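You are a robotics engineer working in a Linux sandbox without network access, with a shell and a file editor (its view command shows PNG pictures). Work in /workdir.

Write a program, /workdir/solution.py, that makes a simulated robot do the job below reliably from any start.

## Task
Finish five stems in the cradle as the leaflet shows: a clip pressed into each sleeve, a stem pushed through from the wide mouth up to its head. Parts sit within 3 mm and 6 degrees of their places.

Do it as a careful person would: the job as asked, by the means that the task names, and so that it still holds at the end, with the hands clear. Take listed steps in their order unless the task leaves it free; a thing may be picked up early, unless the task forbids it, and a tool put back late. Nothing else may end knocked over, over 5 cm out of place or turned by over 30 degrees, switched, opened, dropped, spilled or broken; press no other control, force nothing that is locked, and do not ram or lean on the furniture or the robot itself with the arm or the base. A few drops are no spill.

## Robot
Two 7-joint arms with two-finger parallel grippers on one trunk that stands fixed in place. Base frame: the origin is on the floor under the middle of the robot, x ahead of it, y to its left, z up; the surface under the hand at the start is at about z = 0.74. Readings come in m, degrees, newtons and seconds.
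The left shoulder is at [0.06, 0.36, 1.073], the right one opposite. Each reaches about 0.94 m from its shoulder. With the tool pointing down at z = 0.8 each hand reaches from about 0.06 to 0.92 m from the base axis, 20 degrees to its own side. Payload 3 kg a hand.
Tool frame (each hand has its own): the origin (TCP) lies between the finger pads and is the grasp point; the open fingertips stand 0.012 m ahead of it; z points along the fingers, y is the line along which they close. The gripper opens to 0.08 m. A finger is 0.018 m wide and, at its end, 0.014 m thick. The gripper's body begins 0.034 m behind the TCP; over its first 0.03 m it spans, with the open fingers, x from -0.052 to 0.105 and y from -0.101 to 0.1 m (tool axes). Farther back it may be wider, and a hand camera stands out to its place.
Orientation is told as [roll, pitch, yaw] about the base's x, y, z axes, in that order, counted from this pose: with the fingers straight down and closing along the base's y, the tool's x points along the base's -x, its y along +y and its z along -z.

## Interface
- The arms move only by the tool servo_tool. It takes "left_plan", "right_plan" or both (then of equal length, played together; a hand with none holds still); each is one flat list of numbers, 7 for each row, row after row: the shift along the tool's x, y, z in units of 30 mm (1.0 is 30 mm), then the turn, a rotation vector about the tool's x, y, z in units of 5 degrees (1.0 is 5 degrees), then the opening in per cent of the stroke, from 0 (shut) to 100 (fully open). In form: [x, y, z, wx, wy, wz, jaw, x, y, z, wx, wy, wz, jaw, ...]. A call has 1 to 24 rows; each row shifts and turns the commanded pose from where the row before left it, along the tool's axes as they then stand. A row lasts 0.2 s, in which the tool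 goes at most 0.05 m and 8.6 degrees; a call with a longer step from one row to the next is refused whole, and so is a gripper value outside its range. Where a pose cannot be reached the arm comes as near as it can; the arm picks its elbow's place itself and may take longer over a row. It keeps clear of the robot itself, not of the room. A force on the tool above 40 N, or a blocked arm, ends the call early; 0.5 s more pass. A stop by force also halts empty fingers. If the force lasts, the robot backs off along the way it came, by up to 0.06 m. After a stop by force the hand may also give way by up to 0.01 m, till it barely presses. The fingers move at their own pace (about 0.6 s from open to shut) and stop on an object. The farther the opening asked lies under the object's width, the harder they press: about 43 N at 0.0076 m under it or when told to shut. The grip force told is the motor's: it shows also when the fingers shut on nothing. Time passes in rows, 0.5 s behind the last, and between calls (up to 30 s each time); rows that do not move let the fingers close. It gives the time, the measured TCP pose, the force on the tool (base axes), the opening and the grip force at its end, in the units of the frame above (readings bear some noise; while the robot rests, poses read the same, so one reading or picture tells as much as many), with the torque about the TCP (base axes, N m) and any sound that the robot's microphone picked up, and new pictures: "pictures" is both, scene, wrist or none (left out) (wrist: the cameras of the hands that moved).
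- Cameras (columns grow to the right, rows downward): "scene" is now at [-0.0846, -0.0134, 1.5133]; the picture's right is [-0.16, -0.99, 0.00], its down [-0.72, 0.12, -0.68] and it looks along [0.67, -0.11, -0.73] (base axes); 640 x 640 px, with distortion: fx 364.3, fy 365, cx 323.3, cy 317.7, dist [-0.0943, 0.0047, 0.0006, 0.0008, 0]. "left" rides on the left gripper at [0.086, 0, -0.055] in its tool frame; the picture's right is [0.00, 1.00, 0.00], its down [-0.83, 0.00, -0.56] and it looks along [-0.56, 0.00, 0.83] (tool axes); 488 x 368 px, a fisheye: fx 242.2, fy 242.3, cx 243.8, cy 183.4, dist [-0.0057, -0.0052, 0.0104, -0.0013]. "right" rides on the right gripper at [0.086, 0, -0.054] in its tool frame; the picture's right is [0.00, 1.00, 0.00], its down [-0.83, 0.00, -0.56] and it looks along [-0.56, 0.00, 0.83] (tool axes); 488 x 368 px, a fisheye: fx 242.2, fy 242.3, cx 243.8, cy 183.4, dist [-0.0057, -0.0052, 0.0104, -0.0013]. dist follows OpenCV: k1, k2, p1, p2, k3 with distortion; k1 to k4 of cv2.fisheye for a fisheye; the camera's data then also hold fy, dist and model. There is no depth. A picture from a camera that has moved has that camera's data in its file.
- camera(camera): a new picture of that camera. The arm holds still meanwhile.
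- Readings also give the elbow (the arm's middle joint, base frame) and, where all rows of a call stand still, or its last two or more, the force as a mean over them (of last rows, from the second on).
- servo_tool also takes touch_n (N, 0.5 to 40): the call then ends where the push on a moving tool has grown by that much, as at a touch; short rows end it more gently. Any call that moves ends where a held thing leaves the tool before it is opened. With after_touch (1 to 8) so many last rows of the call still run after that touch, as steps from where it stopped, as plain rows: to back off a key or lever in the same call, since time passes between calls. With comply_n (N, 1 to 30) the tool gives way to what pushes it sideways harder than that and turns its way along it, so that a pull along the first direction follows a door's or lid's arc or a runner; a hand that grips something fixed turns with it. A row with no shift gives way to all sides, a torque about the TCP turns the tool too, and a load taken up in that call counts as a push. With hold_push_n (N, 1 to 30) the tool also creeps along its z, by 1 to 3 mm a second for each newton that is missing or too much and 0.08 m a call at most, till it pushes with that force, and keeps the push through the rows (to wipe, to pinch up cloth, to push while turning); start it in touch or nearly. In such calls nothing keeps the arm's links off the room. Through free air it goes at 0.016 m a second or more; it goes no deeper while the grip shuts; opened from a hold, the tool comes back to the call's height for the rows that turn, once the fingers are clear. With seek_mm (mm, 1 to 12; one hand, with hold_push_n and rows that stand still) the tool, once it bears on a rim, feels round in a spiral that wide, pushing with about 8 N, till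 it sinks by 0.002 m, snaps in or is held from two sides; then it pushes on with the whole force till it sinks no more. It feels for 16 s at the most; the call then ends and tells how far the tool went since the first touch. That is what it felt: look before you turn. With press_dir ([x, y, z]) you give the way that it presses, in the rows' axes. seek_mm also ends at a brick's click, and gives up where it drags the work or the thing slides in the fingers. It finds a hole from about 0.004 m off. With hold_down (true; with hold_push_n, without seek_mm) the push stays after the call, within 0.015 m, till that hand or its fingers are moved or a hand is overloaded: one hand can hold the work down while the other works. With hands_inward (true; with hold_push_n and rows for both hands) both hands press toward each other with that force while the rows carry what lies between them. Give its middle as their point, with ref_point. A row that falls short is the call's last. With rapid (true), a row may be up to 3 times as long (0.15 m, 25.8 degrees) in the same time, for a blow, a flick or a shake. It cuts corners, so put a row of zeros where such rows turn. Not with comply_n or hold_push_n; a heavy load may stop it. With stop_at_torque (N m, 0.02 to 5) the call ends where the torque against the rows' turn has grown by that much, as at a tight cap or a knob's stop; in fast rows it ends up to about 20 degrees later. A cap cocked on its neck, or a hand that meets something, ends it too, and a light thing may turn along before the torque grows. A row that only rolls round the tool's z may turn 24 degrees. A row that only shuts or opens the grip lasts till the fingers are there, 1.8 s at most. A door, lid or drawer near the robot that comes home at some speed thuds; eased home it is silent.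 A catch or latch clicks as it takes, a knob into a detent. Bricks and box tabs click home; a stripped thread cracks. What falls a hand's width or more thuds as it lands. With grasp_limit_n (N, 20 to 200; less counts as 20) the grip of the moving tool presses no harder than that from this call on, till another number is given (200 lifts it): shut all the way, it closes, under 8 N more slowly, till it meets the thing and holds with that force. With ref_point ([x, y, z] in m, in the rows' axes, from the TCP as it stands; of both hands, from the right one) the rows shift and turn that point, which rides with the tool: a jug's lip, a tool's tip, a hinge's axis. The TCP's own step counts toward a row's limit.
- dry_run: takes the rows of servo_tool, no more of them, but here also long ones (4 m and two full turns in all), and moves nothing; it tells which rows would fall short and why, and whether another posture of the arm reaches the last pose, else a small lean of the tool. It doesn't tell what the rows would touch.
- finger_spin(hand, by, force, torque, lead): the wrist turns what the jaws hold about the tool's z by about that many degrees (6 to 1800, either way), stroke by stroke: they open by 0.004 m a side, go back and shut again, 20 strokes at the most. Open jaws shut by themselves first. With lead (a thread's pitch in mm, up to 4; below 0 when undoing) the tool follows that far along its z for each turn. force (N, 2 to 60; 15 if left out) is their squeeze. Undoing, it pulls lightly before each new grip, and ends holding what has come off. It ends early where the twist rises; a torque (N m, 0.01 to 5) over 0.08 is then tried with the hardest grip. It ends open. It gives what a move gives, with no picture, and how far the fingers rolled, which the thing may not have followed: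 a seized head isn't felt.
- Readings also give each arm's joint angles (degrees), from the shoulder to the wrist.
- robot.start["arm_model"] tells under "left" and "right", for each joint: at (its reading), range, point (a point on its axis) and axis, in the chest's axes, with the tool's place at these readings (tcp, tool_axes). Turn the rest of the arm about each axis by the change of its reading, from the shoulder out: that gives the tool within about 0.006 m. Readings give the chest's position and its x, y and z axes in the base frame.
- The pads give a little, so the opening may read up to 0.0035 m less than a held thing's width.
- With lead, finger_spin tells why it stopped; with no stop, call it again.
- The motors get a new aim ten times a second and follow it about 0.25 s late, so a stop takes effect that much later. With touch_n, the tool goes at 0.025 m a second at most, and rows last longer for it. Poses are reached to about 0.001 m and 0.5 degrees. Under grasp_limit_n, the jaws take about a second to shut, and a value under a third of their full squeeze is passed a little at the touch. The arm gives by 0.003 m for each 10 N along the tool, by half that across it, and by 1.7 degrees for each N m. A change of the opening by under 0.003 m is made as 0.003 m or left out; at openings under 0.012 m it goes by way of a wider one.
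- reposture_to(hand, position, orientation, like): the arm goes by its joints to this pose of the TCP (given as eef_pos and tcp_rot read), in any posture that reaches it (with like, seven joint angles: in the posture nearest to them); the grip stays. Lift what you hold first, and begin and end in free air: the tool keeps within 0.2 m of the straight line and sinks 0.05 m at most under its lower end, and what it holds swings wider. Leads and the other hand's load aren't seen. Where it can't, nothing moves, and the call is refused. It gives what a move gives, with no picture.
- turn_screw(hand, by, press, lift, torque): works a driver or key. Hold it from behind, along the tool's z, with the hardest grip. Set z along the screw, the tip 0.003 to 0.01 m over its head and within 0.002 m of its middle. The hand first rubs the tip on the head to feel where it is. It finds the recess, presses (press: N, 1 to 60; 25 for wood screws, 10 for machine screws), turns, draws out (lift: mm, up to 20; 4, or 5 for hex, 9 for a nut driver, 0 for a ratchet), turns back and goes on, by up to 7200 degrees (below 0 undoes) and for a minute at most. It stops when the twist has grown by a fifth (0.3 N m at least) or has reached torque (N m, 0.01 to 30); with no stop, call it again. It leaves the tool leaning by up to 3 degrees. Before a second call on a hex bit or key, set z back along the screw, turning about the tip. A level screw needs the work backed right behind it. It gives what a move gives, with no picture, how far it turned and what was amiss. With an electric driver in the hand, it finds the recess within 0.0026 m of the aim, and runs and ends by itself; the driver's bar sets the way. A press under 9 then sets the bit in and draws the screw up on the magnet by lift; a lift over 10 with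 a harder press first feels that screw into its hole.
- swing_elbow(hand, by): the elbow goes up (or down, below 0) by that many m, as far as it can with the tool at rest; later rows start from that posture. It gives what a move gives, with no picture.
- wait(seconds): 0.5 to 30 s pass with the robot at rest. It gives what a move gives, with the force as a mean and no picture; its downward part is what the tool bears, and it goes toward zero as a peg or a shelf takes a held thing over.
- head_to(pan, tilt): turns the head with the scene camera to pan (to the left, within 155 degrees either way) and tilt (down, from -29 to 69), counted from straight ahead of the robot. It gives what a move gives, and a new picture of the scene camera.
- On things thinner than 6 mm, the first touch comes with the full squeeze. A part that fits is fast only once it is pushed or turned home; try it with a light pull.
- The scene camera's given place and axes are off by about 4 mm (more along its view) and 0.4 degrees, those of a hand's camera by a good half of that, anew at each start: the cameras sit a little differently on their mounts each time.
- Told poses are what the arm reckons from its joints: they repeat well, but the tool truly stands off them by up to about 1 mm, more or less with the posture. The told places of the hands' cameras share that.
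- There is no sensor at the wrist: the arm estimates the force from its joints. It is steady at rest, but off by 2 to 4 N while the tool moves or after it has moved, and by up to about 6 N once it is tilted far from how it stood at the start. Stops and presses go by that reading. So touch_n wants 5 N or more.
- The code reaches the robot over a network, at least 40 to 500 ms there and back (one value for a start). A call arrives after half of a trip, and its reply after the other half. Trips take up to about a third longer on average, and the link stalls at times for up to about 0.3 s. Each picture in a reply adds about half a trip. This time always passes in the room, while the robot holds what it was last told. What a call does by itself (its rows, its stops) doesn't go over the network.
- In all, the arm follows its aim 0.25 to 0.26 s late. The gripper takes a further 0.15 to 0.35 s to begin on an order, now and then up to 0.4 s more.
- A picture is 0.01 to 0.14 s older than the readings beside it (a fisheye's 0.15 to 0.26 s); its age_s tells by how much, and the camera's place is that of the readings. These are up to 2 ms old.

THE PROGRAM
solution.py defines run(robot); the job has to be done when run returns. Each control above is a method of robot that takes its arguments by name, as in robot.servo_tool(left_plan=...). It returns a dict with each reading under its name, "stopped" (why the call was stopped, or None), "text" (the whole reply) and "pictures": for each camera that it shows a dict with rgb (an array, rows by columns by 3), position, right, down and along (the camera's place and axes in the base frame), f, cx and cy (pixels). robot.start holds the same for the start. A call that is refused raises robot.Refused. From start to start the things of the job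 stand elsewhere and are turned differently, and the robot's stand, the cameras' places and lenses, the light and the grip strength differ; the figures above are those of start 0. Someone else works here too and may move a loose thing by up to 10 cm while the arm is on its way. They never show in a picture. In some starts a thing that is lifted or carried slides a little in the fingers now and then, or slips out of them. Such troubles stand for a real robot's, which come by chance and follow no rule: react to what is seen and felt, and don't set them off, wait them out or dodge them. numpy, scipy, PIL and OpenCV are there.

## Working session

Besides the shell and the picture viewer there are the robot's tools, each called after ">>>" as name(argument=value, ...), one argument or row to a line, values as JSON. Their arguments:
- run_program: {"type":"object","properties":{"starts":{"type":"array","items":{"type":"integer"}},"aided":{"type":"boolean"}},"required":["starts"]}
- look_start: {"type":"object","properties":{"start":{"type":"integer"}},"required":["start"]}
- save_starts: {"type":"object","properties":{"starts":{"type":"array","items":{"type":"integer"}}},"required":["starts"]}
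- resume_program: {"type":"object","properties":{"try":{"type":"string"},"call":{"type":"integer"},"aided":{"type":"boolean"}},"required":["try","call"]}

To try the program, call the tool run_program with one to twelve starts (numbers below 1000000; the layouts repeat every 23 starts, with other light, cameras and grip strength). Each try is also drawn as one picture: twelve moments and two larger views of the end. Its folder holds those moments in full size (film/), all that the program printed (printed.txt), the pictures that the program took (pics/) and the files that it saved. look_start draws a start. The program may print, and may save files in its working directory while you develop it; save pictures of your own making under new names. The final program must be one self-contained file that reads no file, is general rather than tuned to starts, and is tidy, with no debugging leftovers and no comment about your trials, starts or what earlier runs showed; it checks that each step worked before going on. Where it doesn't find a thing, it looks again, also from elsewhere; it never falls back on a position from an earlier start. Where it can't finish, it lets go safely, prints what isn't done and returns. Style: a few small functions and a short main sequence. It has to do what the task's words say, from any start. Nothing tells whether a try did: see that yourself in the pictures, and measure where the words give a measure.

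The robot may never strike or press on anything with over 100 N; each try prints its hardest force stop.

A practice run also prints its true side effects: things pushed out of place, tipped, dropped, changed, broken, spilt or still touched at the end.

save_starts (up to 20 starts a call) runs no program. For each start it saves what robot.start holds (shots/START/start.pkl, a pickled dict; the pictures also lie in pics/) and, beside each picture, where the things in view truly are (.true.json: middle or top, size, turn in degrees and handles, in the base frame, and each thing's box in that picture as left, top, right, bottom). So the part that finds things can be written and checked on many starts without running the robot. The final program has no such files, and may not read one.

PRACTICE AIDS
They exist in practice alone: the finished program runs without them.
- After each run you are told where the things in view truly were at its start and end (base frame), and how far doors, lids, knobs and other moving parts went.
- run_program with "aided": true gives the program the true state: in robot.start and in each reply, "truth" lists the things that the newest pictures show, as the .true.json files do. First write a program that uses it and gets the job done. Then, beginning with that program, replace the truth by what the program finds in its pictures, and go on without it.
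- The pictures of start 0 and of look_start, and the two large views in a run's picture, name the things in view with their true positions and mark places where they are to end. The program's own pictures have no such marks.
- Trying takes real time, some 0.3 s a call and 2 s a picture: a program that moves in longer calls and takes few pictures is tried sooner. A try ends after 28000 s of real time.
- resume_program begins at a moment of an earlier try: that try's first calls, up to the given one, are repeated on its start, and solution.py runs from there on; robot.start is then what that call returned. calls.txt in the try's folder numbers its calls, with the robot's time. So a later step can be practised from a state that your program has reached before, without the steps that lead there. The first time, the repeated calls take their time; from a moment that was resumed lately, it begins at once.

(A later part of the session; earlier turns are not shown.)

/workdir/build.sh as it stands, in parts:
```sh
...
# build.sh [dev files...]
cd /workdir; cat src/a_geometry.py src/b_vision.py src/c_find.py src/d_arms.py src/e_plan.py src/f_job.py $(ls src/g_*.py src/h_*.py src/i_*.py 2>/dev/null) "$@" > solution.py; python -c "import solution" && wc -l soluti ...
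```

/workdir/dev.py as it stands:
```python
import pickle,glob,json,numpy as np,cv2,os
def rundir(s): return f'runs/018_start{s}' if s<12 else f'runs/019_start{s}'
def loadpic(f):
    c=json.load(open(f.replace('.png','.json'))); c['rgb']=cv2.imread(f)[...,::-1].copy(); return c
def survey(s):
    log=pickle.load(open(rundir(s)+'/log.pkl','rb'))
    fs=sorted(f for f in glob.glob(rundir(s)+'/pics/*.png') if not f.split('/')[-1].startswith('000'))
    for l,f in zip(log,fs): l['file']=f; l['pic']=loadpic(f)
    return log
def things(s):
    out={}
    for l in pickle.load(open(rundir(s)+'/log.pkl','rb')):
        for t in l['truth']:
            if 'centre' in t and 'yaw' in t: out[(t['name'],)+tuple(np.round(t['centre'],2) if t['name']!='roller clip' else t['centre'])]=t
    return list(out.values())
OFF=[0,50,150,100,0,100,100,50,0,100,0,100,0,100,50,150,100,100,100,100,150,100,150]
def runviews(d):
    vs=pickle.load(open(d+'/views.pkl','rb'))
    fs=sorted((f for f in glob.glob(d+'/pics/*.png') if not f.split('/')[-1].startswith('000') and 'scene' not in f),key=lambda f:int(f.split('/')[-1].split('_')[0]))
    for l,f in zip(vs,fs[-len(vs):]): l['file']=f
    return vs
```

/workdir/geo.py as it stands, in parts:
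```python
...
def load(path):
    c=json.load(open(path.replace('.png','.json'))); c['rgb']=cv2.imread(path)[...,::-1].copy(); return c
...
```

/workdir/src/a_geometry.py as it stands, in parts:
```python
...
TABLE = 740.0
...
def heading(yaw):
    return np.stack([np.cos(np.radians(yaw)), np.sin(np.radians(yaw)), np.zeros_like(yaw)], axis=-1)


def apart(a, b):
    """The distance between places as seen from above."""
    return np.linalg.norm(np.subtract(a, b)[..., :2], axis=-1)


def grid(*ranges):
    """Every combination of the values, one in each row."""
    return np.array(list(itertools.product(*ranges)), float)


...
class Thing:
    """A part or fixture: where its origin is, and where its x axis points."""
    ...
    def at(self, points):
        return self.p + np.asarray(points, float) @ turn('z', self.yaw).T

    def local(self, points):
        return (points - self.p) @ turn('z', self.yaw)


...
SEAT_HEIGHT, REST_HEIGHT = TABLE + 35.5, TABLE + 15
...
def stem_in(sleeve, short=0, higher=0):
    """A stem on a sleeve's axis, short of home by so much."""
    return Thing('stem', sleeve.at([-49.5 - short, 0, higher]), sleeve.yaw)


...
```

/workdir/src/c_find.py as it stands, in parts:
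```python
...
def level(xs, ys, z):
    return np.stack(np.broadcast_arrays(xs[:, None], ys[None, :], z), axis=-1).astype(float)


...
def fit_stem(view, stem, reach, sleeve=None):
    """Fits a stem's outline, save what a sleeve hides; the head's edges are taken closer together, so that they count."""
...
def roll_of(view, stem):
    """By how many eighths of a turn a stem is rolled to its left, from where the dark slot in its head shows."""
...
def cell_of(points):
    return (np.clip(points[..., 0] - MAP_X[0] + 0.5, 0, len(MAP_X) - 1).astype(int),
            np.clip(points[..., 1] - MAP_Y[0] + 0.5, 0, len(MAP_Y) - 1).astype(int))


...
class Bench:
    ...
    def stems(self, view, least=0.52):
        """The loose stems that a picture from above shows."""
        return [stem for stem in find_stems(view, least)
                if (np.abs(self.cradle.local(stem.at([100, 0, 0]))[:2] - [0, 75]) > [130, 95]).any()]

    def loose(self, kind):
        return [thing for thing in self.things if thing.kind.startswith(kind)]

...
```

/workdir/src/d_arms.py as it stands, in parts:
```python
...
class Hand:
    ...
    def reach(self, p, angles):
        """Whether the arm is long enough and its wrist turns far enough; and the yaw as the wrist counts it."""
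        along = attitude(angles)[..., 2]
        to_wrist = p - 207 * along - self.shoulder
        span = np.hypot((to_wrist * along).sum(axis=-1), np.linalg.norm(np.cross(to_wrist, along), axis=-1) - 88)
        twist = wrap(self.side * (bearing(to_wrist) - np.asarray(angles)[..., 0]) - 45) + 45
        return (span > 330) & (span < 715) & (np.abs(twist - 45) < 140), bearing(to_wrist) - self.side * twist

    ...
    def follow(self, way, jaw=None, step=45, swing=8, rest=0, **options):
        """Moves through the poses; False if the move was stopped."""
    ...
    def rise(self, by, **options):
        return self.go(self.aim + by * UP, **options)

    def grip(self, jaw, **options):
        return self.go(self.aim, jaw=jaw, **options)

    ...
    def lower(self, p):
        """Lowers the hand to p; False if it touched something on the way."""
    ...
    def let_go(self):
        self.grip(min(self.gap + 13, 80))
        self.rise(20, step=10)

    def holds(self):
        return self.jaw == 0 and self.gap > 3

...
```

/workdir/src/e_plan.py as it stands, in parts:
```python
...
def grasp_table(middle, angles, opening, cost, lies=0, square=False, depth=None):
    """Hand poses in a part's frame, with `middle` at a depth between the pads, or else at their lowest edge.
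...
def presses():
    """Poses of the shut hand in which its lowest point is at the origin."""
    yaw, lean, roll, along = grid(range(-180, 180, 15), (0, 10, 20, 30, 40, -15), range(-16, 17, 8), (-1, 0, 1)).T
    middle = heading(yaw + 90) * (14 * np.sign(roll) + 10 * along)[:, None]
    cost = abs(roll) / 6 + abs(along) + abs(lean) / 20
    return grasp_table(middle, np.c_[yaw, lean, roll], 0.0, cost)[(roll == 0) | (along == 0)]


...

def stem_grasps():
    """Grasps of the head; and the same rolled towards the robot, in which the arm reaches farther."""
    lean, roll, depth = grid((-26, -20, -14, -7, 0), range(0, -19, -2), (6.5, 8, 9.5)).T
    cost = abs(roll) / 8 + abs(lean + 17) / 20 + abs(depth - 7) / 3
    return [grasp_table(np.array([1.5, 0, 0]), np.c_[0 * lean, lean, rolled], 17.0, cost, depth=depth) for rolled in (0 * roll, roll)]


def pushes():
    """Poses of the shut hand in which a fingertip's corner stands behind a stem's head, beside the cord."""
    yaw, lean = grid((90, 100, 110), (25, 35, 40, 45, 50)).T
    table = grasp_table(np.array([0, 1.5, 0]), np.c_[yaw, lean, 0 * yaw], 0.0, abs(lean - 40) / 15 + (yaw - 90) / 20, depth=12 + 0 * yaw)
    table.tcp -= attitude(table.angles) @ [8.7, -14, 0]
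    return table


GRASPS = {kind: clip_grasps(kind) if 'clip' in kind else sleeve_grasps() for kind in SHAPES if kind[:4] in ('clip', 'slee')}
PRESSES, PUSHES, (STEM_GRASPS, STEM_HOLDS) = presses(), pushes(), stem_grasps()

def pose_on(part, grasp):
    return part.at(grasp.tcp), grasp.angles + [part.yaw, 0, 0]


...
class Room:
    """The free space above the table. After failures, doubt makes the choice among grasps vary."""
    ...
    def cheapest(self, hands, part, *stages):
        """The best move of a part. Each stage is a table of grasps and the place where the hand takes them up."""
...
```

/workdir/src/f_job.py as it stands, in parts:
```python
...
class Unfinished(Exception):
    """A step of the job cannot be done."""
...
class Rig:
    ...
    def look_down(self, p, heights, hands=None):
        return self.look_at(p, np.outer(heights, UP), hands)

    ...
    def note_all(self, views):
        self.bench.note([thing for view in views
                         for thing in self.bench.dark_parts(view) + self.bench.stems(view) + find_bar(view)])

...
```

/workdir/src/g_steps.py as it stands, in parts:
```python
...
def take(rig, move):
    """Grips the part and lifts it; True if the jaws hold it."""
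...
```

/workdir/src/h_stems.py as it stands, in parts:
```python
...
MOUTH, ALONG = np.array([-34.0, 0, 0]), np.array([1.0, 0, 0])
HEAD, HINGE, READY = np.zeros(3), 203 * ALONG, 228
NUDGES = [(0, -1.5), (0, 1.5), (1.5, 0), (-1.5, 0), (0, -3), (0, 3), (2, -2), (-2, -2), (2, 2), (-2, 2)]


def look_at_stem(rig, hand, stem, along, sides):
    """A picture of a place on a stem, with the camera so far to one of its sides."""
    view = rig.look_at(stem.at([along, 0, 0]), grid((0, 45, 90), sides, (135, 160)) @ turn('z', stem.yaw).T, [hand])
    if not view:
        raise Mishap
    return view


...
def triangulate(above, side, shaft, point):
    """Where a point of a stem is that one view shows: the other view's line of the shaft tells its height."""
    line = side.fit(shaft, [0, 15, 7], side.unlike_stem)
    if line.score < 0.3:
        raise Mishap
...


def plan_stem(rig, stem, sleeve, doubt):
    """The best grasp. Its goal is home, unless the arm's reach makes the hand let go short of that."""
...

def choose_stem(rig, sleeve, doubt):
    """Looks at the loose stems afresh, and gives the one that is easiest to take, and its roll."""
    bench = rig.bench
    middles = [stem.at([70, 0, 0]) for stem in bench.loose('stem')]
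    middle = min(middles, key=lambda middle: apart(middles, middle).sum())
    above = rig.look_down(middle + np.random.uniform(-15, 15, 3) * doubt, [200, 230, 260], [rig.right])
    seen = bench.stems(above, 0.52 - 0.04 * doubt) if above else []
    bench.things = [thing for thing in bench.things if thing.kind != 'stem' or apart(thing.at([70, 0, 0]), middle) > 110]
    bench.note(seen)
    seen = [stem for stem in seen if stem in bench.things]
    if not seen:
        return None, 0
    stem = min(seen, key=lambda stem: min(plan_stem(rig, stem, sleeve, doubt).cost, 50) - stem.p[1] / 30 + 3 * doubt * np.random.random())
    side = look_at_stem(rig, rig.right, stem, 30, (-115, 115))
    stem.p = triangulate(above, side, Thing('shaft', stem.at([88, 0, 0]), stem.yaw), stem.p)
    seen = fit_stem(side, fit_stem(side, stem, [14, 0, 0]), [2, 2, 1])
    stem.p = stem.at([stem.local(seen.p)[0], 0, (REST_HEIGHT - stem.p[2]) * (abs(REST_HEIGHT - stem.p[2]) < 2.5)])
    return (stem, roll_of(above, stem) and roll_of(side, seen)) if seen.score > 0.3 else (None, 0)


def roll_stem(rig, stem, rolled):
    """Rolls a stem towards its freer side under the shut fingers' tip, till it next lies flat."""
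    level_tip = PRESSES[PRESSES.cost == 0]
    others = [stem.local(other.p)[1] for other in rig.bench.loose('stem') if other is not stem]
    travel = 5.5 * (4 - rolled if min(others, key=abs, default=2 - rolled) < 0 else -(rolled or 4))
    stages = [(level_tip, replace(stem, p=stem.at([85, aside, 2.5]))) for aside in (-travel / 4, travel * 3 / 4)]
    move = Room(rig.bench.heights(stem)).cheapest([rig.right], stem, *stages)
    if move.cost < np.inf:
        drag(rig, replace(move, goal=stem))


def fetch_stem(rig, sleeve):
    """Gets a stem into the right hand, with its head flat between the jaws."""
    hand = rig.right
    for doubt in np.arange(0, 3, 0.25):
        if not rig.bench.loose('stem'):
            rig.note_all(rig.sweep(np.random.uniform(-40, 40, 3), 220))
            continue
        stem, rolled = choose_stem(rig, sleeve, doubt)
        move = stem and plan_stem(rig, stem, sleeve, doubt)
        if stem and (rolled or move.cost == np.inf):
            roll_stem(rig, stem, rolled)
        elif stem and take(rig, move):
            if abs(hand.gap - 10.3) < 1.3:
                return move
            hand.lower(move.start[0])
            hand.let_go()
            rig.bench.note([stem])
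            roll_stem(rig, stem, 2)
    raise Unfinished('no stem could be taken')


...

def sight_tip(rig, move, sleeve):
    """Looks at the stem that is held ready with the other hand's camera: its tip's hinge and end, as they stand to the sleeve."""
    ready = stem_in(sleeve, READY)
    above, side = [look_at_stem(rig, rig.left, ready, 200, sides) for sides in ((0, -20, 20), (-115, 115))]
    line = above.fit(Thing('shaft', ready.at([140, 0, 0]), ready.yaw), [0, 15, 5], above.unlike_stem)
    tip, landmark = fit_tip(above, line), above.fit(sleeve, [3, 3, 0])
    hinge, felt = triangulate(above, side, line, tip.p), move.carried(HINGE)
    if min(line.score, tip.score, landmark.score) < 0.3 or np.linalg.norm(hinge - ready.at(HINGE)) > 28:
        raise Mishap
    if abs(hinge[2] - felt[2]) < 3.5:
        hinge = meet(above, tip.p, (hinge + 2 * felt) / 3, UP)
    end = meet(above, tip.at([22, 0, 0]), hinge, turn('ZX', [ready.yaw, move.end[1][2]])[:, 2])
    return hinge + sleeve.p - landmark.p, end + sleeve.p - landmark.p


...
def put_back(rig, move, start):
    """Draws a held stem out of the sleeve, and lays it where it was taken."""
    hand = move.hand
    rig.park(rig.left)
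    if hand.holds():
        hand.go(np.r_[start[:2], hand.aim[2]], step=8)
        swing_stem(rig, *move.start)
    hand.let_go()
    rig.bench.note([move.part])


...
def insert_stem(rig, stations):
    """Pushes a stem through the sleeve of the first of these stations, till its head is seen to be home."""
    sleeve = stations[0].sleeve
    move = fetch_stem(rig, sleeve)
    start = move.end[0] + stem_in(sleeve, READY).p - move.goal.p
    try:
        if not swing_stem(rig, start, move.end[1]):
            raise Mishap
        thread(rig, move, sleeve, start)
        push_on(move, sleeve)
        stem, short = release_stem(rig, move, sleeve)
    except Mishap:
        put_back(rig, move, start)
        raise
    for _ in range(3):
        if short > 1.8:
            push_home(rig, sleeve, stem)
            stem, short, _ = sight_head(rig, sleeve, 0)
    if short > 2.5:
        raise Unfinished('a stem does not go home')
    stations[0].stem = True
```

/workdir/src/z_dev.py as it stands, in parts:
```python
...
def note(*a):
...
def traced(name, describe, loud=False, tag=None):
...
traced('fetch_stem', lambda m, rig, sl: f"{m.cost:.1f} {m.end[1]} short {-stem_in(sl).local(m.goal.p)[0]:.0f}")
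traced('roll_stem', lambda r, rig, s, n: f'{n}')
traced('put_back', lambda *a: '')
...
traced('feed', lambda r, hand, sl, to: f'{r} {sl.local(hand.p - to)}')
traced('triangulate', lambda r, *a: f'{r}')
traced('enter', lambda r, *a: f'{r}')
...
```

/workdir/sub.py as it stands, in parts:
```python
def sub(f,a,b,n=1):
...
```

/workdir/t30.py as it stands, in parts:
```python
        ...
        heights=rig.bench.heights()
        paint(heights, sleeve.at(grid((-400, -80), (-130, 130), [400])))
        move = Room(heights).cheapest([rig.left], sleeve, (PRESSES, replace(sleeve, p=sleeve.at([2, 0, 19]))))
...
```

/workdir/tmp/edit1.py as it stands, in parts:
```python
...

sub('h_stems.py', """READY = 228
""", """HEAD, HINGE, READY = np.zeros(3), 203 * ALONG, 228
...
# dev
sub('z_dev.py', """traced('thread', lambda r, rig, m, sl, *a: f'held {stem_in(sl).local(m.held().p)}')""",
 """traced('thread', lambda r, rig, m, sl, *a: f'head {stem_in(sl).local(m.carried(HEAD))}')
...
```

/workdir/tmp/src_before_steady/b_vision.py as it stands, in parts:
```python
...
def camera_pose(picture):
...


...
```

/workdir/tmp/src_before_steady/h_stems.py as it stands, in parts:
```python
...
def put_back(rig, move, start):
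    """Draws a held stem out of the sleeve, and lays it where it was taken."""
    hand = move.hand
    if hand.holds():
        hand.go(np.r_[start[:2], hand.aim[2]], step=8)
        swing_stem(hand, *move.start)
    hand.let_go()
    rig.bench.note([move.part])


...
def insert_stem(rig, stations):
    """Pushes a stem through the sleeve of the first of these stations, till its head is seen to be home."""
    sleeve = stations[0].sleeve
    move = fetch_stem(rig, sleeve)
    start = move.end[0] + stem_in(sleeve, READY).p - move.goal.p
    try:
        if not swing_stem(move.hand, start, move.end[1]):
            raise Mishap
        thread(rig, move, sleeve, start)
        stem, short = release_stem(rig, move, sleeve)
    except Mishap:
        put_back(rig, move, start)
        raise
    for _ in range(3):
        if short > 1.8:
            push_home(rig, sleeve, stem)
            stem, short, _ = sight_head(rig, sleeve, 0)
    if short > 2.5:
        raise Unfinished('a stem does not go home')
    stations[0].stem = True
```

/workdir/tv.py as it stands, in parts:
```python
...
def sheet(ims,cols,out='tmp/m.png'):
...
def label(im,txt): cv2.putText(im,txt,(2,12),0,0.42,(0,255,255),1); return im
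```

View /workdir/tmp/m.png

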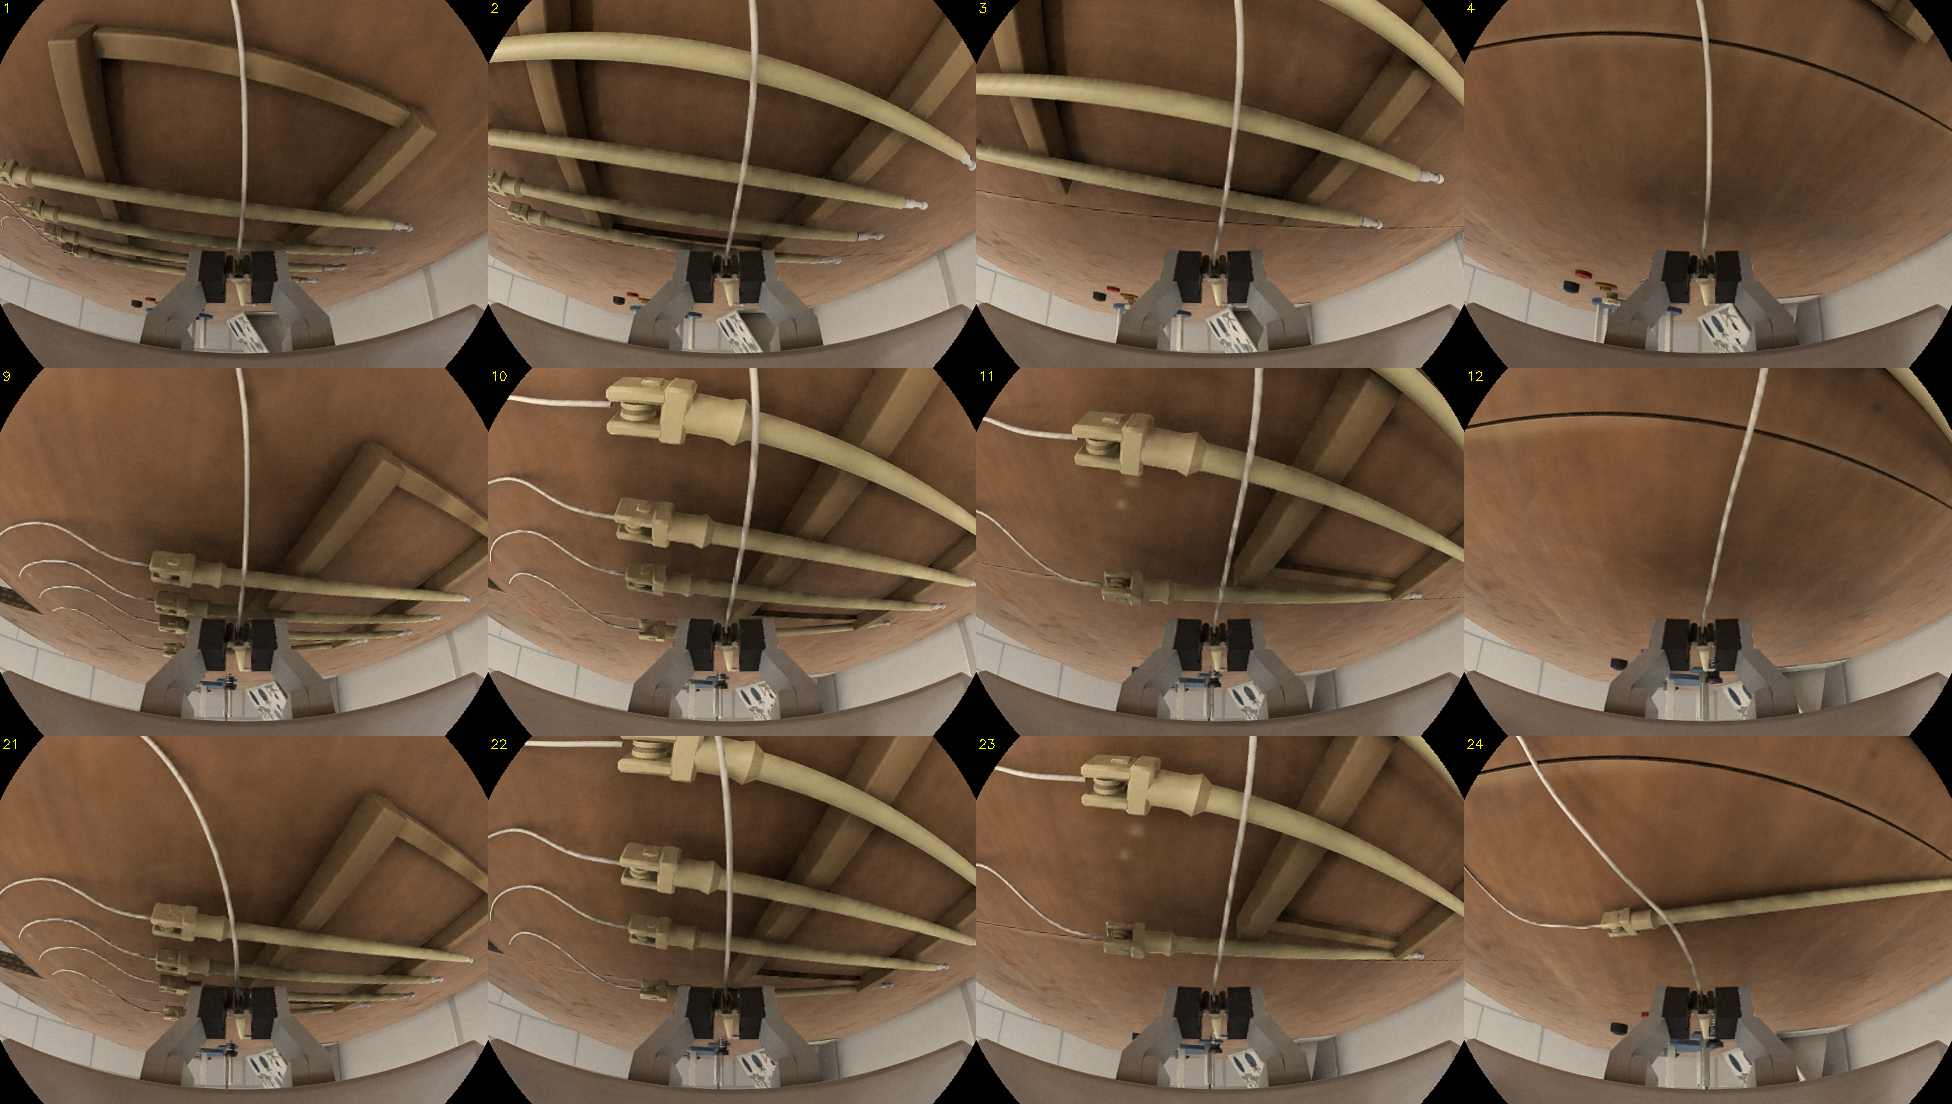

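```bash
cd /workdir && python - <<'EOF'
from tv import *
import collections
out=collections.defaultdict(list)
for f in glob.glob('shots/*/**/*.true.json',recursive=True):
    d=json.load(open(f))
    ts=d if isinstance(d,list) else d.get('things',d)
    for t in ts:
        c=t.get('centre') or t.get('top')
        if c and c[1]<-0.4: out[t['name']].append(np.r_[c,t.get('size',[0,0,0])][:6]*1000)
for k,v in out.items(): v=np.array(v); print(k,len(v),v.min(0),v.max(0))
ims=[]
for s in range(23):
    st=pickle.load(open(f'shots/{s}/start.pkl','rb')); pic=st['pictures']['scene']
    place,axes=camera_pose(pic)
    P=level(np.arange(1100,350,-3.0),np.arange(-150,-1000,-3.0),740)
    d=(P-place)@axes.T
    px,_=cv2.projectPoints(d.reshape(-1,3),np.zeros(3),np.zeros(3),np.array([[pic['f'],0,pic['cx']],[0,pic['fy'],pic['cy']],[0,0,1]]),np.array(pic['dist']))
    im=cv2.remap(pic['rgb'],px.reshape(P.shape[:2]+(2,)).astype(np.float32),None,cv2.INTER_LINEAR)[...,::-1].copy()
    cv2.rectangle(im,(int((480-150)/3),int((1100-930)/3)),(int((640-150)/3),int((1100-600)/3)),(0,255,0),1)
    ims.append(label(im,str(s)))
sheet(ims,6)
EOF
```

```text
tied white cord 3 [ 624. -412.  744.    0.    0.    0.] [ 624. -412.  744.    0.    0.    0.]
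```

View /workdir/tmp/m.png

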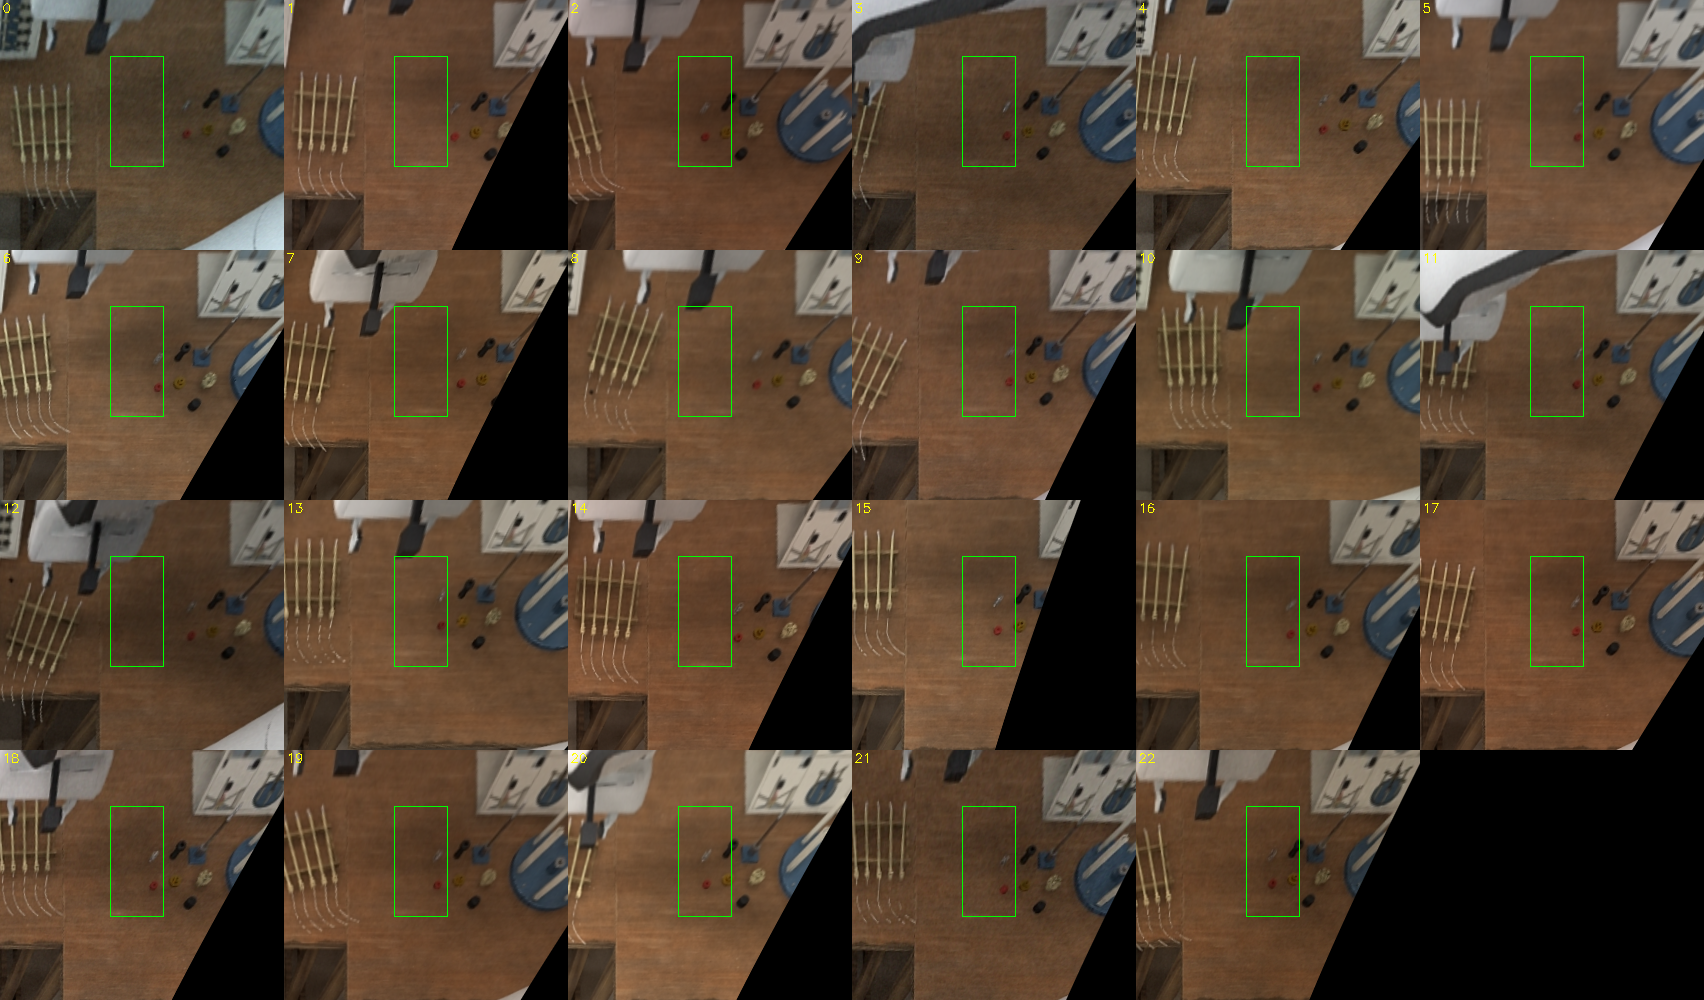

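```bash
cd /workdir && cat > tmp/edit2.py <<'EOF'
from sub import *
between('e_plan.py', "def stem_grasps", "def pushes", '''def head_grasps(rolled):
    """Grasps of a stem's head. Rolled towards the robot, the arm reaches farther."""
    lean, roll, depth = grid((-26, -20, -14, -7, 0), range(0, -19, -2), (6.5, 8, 9.5)).T
    cost = abs(roll) / 8 + abs(lean + 17) / 20 + abs(depth - 7) / 3
    return grasp_table(np.array([1.5, 0, 0]), np.c_[0 * lean, lean, roll * rolled], 17.0, cost, depth=depth)


def carrying_grasps():
    """Upright grasps of a stem, by choice of its head."""
    along, yaw, depth = grid((6, 45, 65, 85, 105, 125, 145), (0, 180), (9.5, 11)).T
    cost = (along > 6) * (2.5 + abs(along - 85) / 30) + yaw / 90 + (depth - 9.5)
    return grasp_table(np.outer(along, [1, 0, 0]), np.c_[yaw, 0 * yaw, 0 * yaw], np.where(along > 6, 12.0, 18.0), cost, depth=depth)


''')
sub('e_plan.py', "PRESSES, PUSHES, (STEM_GRASPS, STEM_HOLDS) = presses(), pushes(), stem_grasps()",
 "PRESSES, PUSHES, STEM_CARRIES, STEM_GRASPS, STEM_HOLDS = presses(), pushes(), carrying_grasps(), head_grasps(False), head_grasps(True)")
sub('e_plan.py', "(0, 10, 20, 30, 40, -15), range(-16, 17, 8)", "(0, 10, 20, 30, 40, 50, -15), range(-16, 17, 8)")

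between('h_stems.py', "def choose_stem", "def roll_stem", '''def in_lane(bench):
    """The loose stems that the cord of another would be dragged over on its way into the cradle."""
    return [stem for stem in bench.loose('stem') if bench.cradle.local(stem.at([HEAD, HINGE]))[:, 1].max() > -415]


def next_stem(bench, stems, doubt):
    """While the lane has to be cleared, the outermost stem in it; else the innermost of all."""
    lane = [stem for stem in in_lane(bench) if stem in stems] * (len(in_lane(bench)) > 1)
    return max(lane or stems, key=lambda stem: stem.at(HINGE / 2)[1] * (-1 if lane else 1) + 60 * doubt * np.random.random())


def choose_stem(rig, doubt):
    """Looks afresh at the stem that is next, from above and from a side; gives it as it lies, and its roll."""
    bench = rig.bench
    middle = next_stem(bench, bench.loose('stem'), doubt).at([70, 0, 0])
    above = rig.look_down(middle + np.random.uniform(-15, 15, 3) * doubt, [200, 230, 260], [rig.right])
    seen = bench.stems(above, 0.5 - 0.04 * doubt) if above else []
    bench.things = [thing for thing in bench.things if thing.kind != 'stem' or apart(thing.at([70, 0, 0]), middle) > 20]
    bench.note(seen)
    seen = [stem for stem in seen if stem in bench.things and apart(stem.at([70, 0, 0]), middle) < 125]
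    if not seen:
        return None, 0
    stem = next_stem(bench, seen, doubt)
    side = look_at_stem(rig, rig.right, stem, 30, (-115, 115))
    stem.p = triangulate(above, side, Thing('shaft', stem.at([88, 0, 0]), stem.yaw), stem.p)
    seen = fit_stem(side, fit_stem(side, stem, [14, 0, 0]), [2, 2, 1])
    height = next((height for height in STEM_LEVELS if abs(height - stem.p[2]) < 2.8), stem.p[2])
    stem.p = np.r_[stem.at([stem.local(seen.p)[0], 0, 0])[:2], height]
    return (stem, roll_of(above, stem) and roll_of(side, seen)) if seen.score > 0.3 else (None, 0)


def set_aside(rig, stem, doubt):
    """Lays a stem on the table beyond the lane, its cord trailed out behind it; True if that was done."""
    hand, heights = rig.right, rig.bench.heights(stem)
    places = [Thing('stem', rig.bench.cradle.at([-110, y, 4.8]), rig.bench.cradle.yaw) for y in range(-540, -399, 35)]
    ground = level(np.arange(-15, 230, 3), np.arange(-21, 22, 3), 0)
    place = min(places, key=lambda place: (heights[cell_of(place.at(ground))] > TABLE).sum())
    move = Room(heights, doubt).cheapest([hand], stem, (STEM_CARRIES, stem), (STEM_CARRIES, place))
    if move.cost == np.inf or not take(rig, move):
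        return False
    p, angles = pose_on(place, move.grasp)
    angles[0] = hand.reach(p, angles)[1]
    way = [(np.r_[p[:2], hand.aim[2]] - behind * heading(place.yaw), angles) for behind in (120, 0)]
    done = hand.follow(way, step=20, swing=4, rest=1) and hand.holds()
    if done:
        hand.lower(p)
        hand.grip(move.grasp.opening)
    hand.rise(25, step=10)
    rig.bench.note([place if done else replace(stem, p=stem.p + (hand.p - move.start[0]) * [1, 1, 0])])
    return done


''')
between('h_stems.py', "def fetch_stem", "def sight_tip", '''def take_flat(rig, move):
    """Takes a stem by its head. One that the jaws feel to stand on edge is put down again and rolled over."""
    if not take(rig, move):
        return False
    if abs(move.hand.gap - 10.3) < 1.3:
        return True
    move.hand.lower(move.start[0])
    move.hand.let_go()
    rig.bench.note([move.part])
    roll_stem(rig, move.part, 2)
    return False


def fetch_stem(rig, sleeve):
    """Clears the lane of all other stems, and gets one into the right hand with its head flat between the jaws."""
    bench, doubt = rig.bench, 0
    for _ in range(20):
        if not bench.loose('stem'):
            spots = bench.cradle.at(grid((-110, 40), (-470, -270, -70), [0])) + np.random.uniform(-30, 30, 3)
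            rig.note_all(filter(None, [rig.look_down(spot, [220, 260]) for spot in spots]))
            continue
        stem, rolled = choose_stem(rig, doubt)
        if stem:
            move, crowded = plan_stem(rig, stem, sleeve, doubt), set(in_lane(bench)) - {stem}
            if crowded or move.cost == np.inf or stem.p[2] not in STEM_LEVELS:
                doubt *= not set_aside(rig, stem, doubt)
            elif rolled:
                roll_stem(rig, stem, rolled)
            elif take_flat(rig, move):
                return move
        doubt = min(doubt + 0.25, 2)
    raise Unfinished('no stem could be taken')


def swing_stem(hand, p, angles):
    """Swings the held stem round just above the table, its tip on a straight way, and trails its cord out on the way to p."""
    turned, height = np.r_[hand.reach(p, angles)[1], angles[1:]], max(p[2], hand.aim[2]) + 18
    ends = [q + HINGE[0] * heading(a[0]) for q, a in ((hand.aim, hand.angles), (p - 60 * heading(angles[0]), turned))]
    way = [(np.r_[hinge[:2], height] - HINGE[0] * heading(between[0]), between)
           for hinge, between in zip(np.linspace(*ends, 8), np.linspace(hand.angles, turned, 8))]
    return hand.follow(way + [(np.r_[p[:2], height], turned)], step=22, swing=4.5, rest=1) and hand.holds() and hand.lower(p)


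''')
sub('h_stems.py', "swing_stem(rig, *move.start)", "swing_stem(hand, *move.start)")
sub('h_stems.py', "swing_stem(rig, start, move.end[1])", "swing_stem(move.hand, start, move.end[1])")
sub('h_stems.py', "HEAD, HINGE, READY = np.zeros(3), 203 * ALONG, 228\n", "HEAD, HINGE, READY = np.zeros(3), 203 * ALONG, 228\nSTEM_LEVELS = (REST_HEIGHT, TABLE + 4)\n")
sub('h_stems.py', "grid((-400, -80), (-130, 130), [400])", "grid((-400, -100), (-130, 130), [400])")
sub('z_dev.py', "traced('roll_stem',", "traced('set_aside', lambda r, *a: f'{r}')\ntraced('roll_stem',")
sub('z_dev.py', "traced('triangulate', lambda r, *a: f'{r}')", "")
EOF
PYTHONPATH=. python tmp/edit2.py; ./build.sh src/z_dev.py tmp/cp.py
sed -i 's/(-400, -80)/(-400, -100)/' t30.py
cat >> t30.py <<'EOF'
for off in (0,50,100,150):
    B=rig.bench; 
    for x in (860,815,770,725,680):
        sl=Thing('sleeve',np.array([x,-67+off,775.5]),90)
        out=[]
        for z in (755,744):
            stem=Thing('stem',np.array([660,-67+off-435,z]),0.0)
            fake=types.SimpleNamespace(right=rig.right,bench=types.SimpleNamespace(heights=lambda s: np.full_like(B.fixed,740)))
            m=plan_stem(fake,stem,sl,0); out.append((round(m.cost,1),m.end[1],round(-stem_in(sl).local(m.goal.p)[0])))
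        print(off,x,out)
EOF
python t30.py
```

```text
1630 solution.py
030_start14 [859.4 -16.8 775.5] 2.9 (array([855.9, -13.9, 808.9]), array([165.2,  50. ,   0. ]))
030_start14 [815.3 -18.  775.5] 1.4 (array([818.9, -18. , 808.8]), array([150.4,  20. ,   0. ]))
030_start14 [769.8 -18.4 775.5] 0.8 (array([769.8, -21.7, 808.3]), array([-89.8, -15. ,   0. ]))
030_start14 [725.5 -18.4 775.5] 0.0 (array([725.5, -16.4, 806.5]), array([-89.8,   0. ,   0. ]))
030_start14 [679.2 -18.4 775.5] 0.0 (array([679.2, -16.4, 806.5]), array([-89.8,   0. ,   0. ]))
030_start0 [861.6 -65.6 775.5] 3.5 (array([860.7, -53. , 808.9]), array([165.4,  50. ,   0. ]))
030_start0 [813.8 -63.  775.5] 1.5 (array([815.1, -61.7, 809.2]), array([151.7,  30. ,   0. ]))
030_start0 [769.6 -64.7 775.5] 0.8 (array([771. , -67.8, 808.3]), array([-74.3, -15. ,   0. ]))
030_start0 [724.5 -64.7 775.5] 0.0 (array([724.4, -62.7, 806.5]), array([-89.6,   0. ,   0. ]))
030_start0 [681.  -65.6 775.5] 0.0 (array([681. , -63.6, 806.5]), array([-89.2,   0. ,   0. ]))
030_start6 [860.6  35.3 775.5] 2.5 (array([864.7,  46.6, 809.2]), array([165.1,  30. ,   0. ]))
030_start6 [814.9  35.1 775.5] 0.8 (array([816.3,  31.9, 808.3]), array([-75.3, -15. ,   0. ]))
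030_start6 [770.5  34.9 775.5] 0.0 (array([770.5,  36.9, 806.5]), array([-90.3,   0. ,   0. ]))
030_start6 [724.2  37.1 775.5] 0.0 (array([724.2,  39.1, 806.5]), array([-88.8,   0. ,   0. ]))
030_start6 [681.1  35.3 775.5] 0.0 (array([681.2,  37.3, 806.5]), array([-91.1,   0. ,   0. ]))
0 860 [(np.float64(1.3), array([ 90., -20.,  -8.]), 0), (np.float64(2.6), array([ 90.,  -7., -10.]), 0)]
0 815 [(np.float64(0.3), array([ 90., -20.,   0.]), 0), (np.float64(1.3), array([90., -7.,  0.]), 0)]
0 770 [(np.float64(0.3), array([ 90., -20.,   0.]), 0), (np.float64(1.3), array([90., -7.,  0.]), 0)]
0 725 [(np.float64(0.3), array([ 90., -20.,   0.]), 0), (np.float64(1.3), array([90., -7.,  0.]), 0)]
0 680 [(np.float64(0.3), array([ 90., -20.,   0.]), 0), (np.float64(1.3), array([90., -7.,  0.]), 0)]
50 860 [(np.float64(1.8), array([ 90., -20., -12.]), 0), (np.float64(3.3), array([ 90.,  -7., -16.]), 0)]
50 815 [(np.float64(0.3), array([ 90., -20.,   0.]), 0), (np.float64(1.6), array([90., -7., -2.]), 0)]
50 770 [(np.float64(0.3), array([ 90., -20.,   0.]), 0), (np.float64(1.3), array([90., -7.,  0.]), 0)]
50 725 [(np.float64(0.3), array([ 90., -20.,   0.]), 0), (np.float64(1.3), array([90., -7.,  0.]), 0)]
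50 680 [(np.float64(0.3), array([ 90., -20.,   0.]), 0), (np.float64(1.3), array([90., -7.,  0.]), 0)]
100 860 [(np.float64(2.9), array([ 90., -26., -18.]), 0), (np.float64(9.8), array([ 90.,  -7., -18.]), 45)]
100 815 [(np.float64(0.7), array([ 90., -20.,  -2.]), 0), (np.float64(2.3), array([90., -7., -8.]), 0)]
100 770 [(np.float64(0.3), array([ 90., -20.,   0.]), 0), (np.float64(1.3), array([90., -7.,  0.]), 0)]
100 725 [(np.float64(0.3), array([ 90., -20.,   0.]), 0), (np.float64(1.3), array([90., -7.,  0.]), 0)]
100 680 [(np.float64(0.3), array([ 90., -20.,   0.]), 0), (np.float64(1.3), array([90., -7.,  0.]), 0)]
150 860 [(np.float64(9.4), array([ 90., -26., -18.]), 60), (np.float64(12.3), array([ 90.,  -7., -18.]), 90)]
150 815 [(np.float64(1.6), array([ 90., -20., -10.]), 0), (np.float64(3.3), array([ 90.,  -7., -16.]), 0)]
150 770 [(np.float64(0.3), array([ 90., -20.,   0.]), 0), (np.float64(1.6), array([90., -7., -2.]), 0)]
150 725 [(np.float64(0.3), array([ 90., -20.,   0.]), 0), (np.float64(1.3), array([90., -7.,  0.]), 0)]
150 680 [(np.float64(0.3), array([ 90., -20.,   0.]), 0), (np.float64(1.3), array([90., -7.,  0.]), 0)]
```

>>> resume_program(
  try="030_start14",
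  call=467,
  aided=true,
)

```text
start 14: the program ran to its end; ended at 1495 s after 426 calls; force stops 0; side effects: none; picture: runs/039_start14/film.png
truly, at the start (base frame, m): bare sleeve middle [0.636, 0.308, 0.748], turned -83.0 degrees; bare stem middle [0.797, -0.199, 0.755], turned -2.0 degrees; bare sleeve middle [0.802, 0.303, 0.748], turned -13.0 degrees; bare stem middle [0.794, -0.234, 0.755], turned -4.0 degrees; bare sleeve middle [0.776, 0.23, 0.748], turned -167.0 degrees; bare stem middle [0.791, -0.27, 0.755], turned -5.0 degrees; bare sleeve middle [0.562, 0.282, 0.748], turned 43.0 degrees; bare stem middle [0.787, -0.306, 0.755], turned -6.0 degrees; bare sleeve middle [0.874, 0.226, 0.748], turned -143.0 degrees; bare stem middle [0.784, -0.341, 0.755], turned -8.0 degrees; tied white cord middle [0.633, -0.199, 0.745]; tied white cord middle [0.629, -0.231, 0.745]; tied white cord middle [0.625, -0.266, 0.745]; tied white cord middle [0.621, -0.301, 0.744]; tied white cord middle [0.617, -0.333, 0.744]; clip bar middle [0.597, 0.033, 0.746], turned -90.0 degrees
truly, at the end (base frame, m): bare sleeve middle [0.725, -0.017, 0.776], turned 91.0 degrees; bare stem middle [0.859, 0.035, 0.774], turned 90.0 degrees; bare sleeve middle [0.77, -0.017, 0.776], turned 90.0 degrees; bare stem middle [0.815, 0.034, 0.774], turned 90.0 degrees; bare sleeve middle [0.68, -0.016, 0.776], turned 90.0 degrees; bare stem middle [0.769, 0.035, 0.774], turned 90.0 degrees; bare sleeve middle [0.815, -0.016, 0.776], turned 91.0 degrees; bare stem middle [0.723, 0.034, 0.774], turned 91.0 degrees; bare sleeve middle [0.86, -0.016, 0.776], turned 90.0 degrees; bare stem middle [0.679, 0.035, 0.774], turned 90.0 degrees; roller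 clip middle [0.68, -0.014, 0.784], turned 92.0 degrees; roller clip middle [0.725, -0.015, 0.784], turned 91.0 degrees; roller clip middle [0.86, -0.014, 0.784], turned 91.0 degrees; roller clip middle [0.77, -0.015, 0.784], turned 90.0 degrees; roller clip middle [0.815, -0.014, 0.784], turned 92.0 degrees; flat brown box right lid wing middle [0.615, 0.55, 0.741], turned to 0.0 degrees (shut 90.0, open 0.0)
truly, parts that move: flat brown box right lid wing turns from 90 (shut) to 0 (open) degrees: 0 at the start, 0 to 0 on the way, 0 at the end; white tip turns from 0 (shut) to 90 (open) degrees: -6.2 at the start, -22.4 to -5.4 on the way, -6.7 at the end
[893] ## real 829
```

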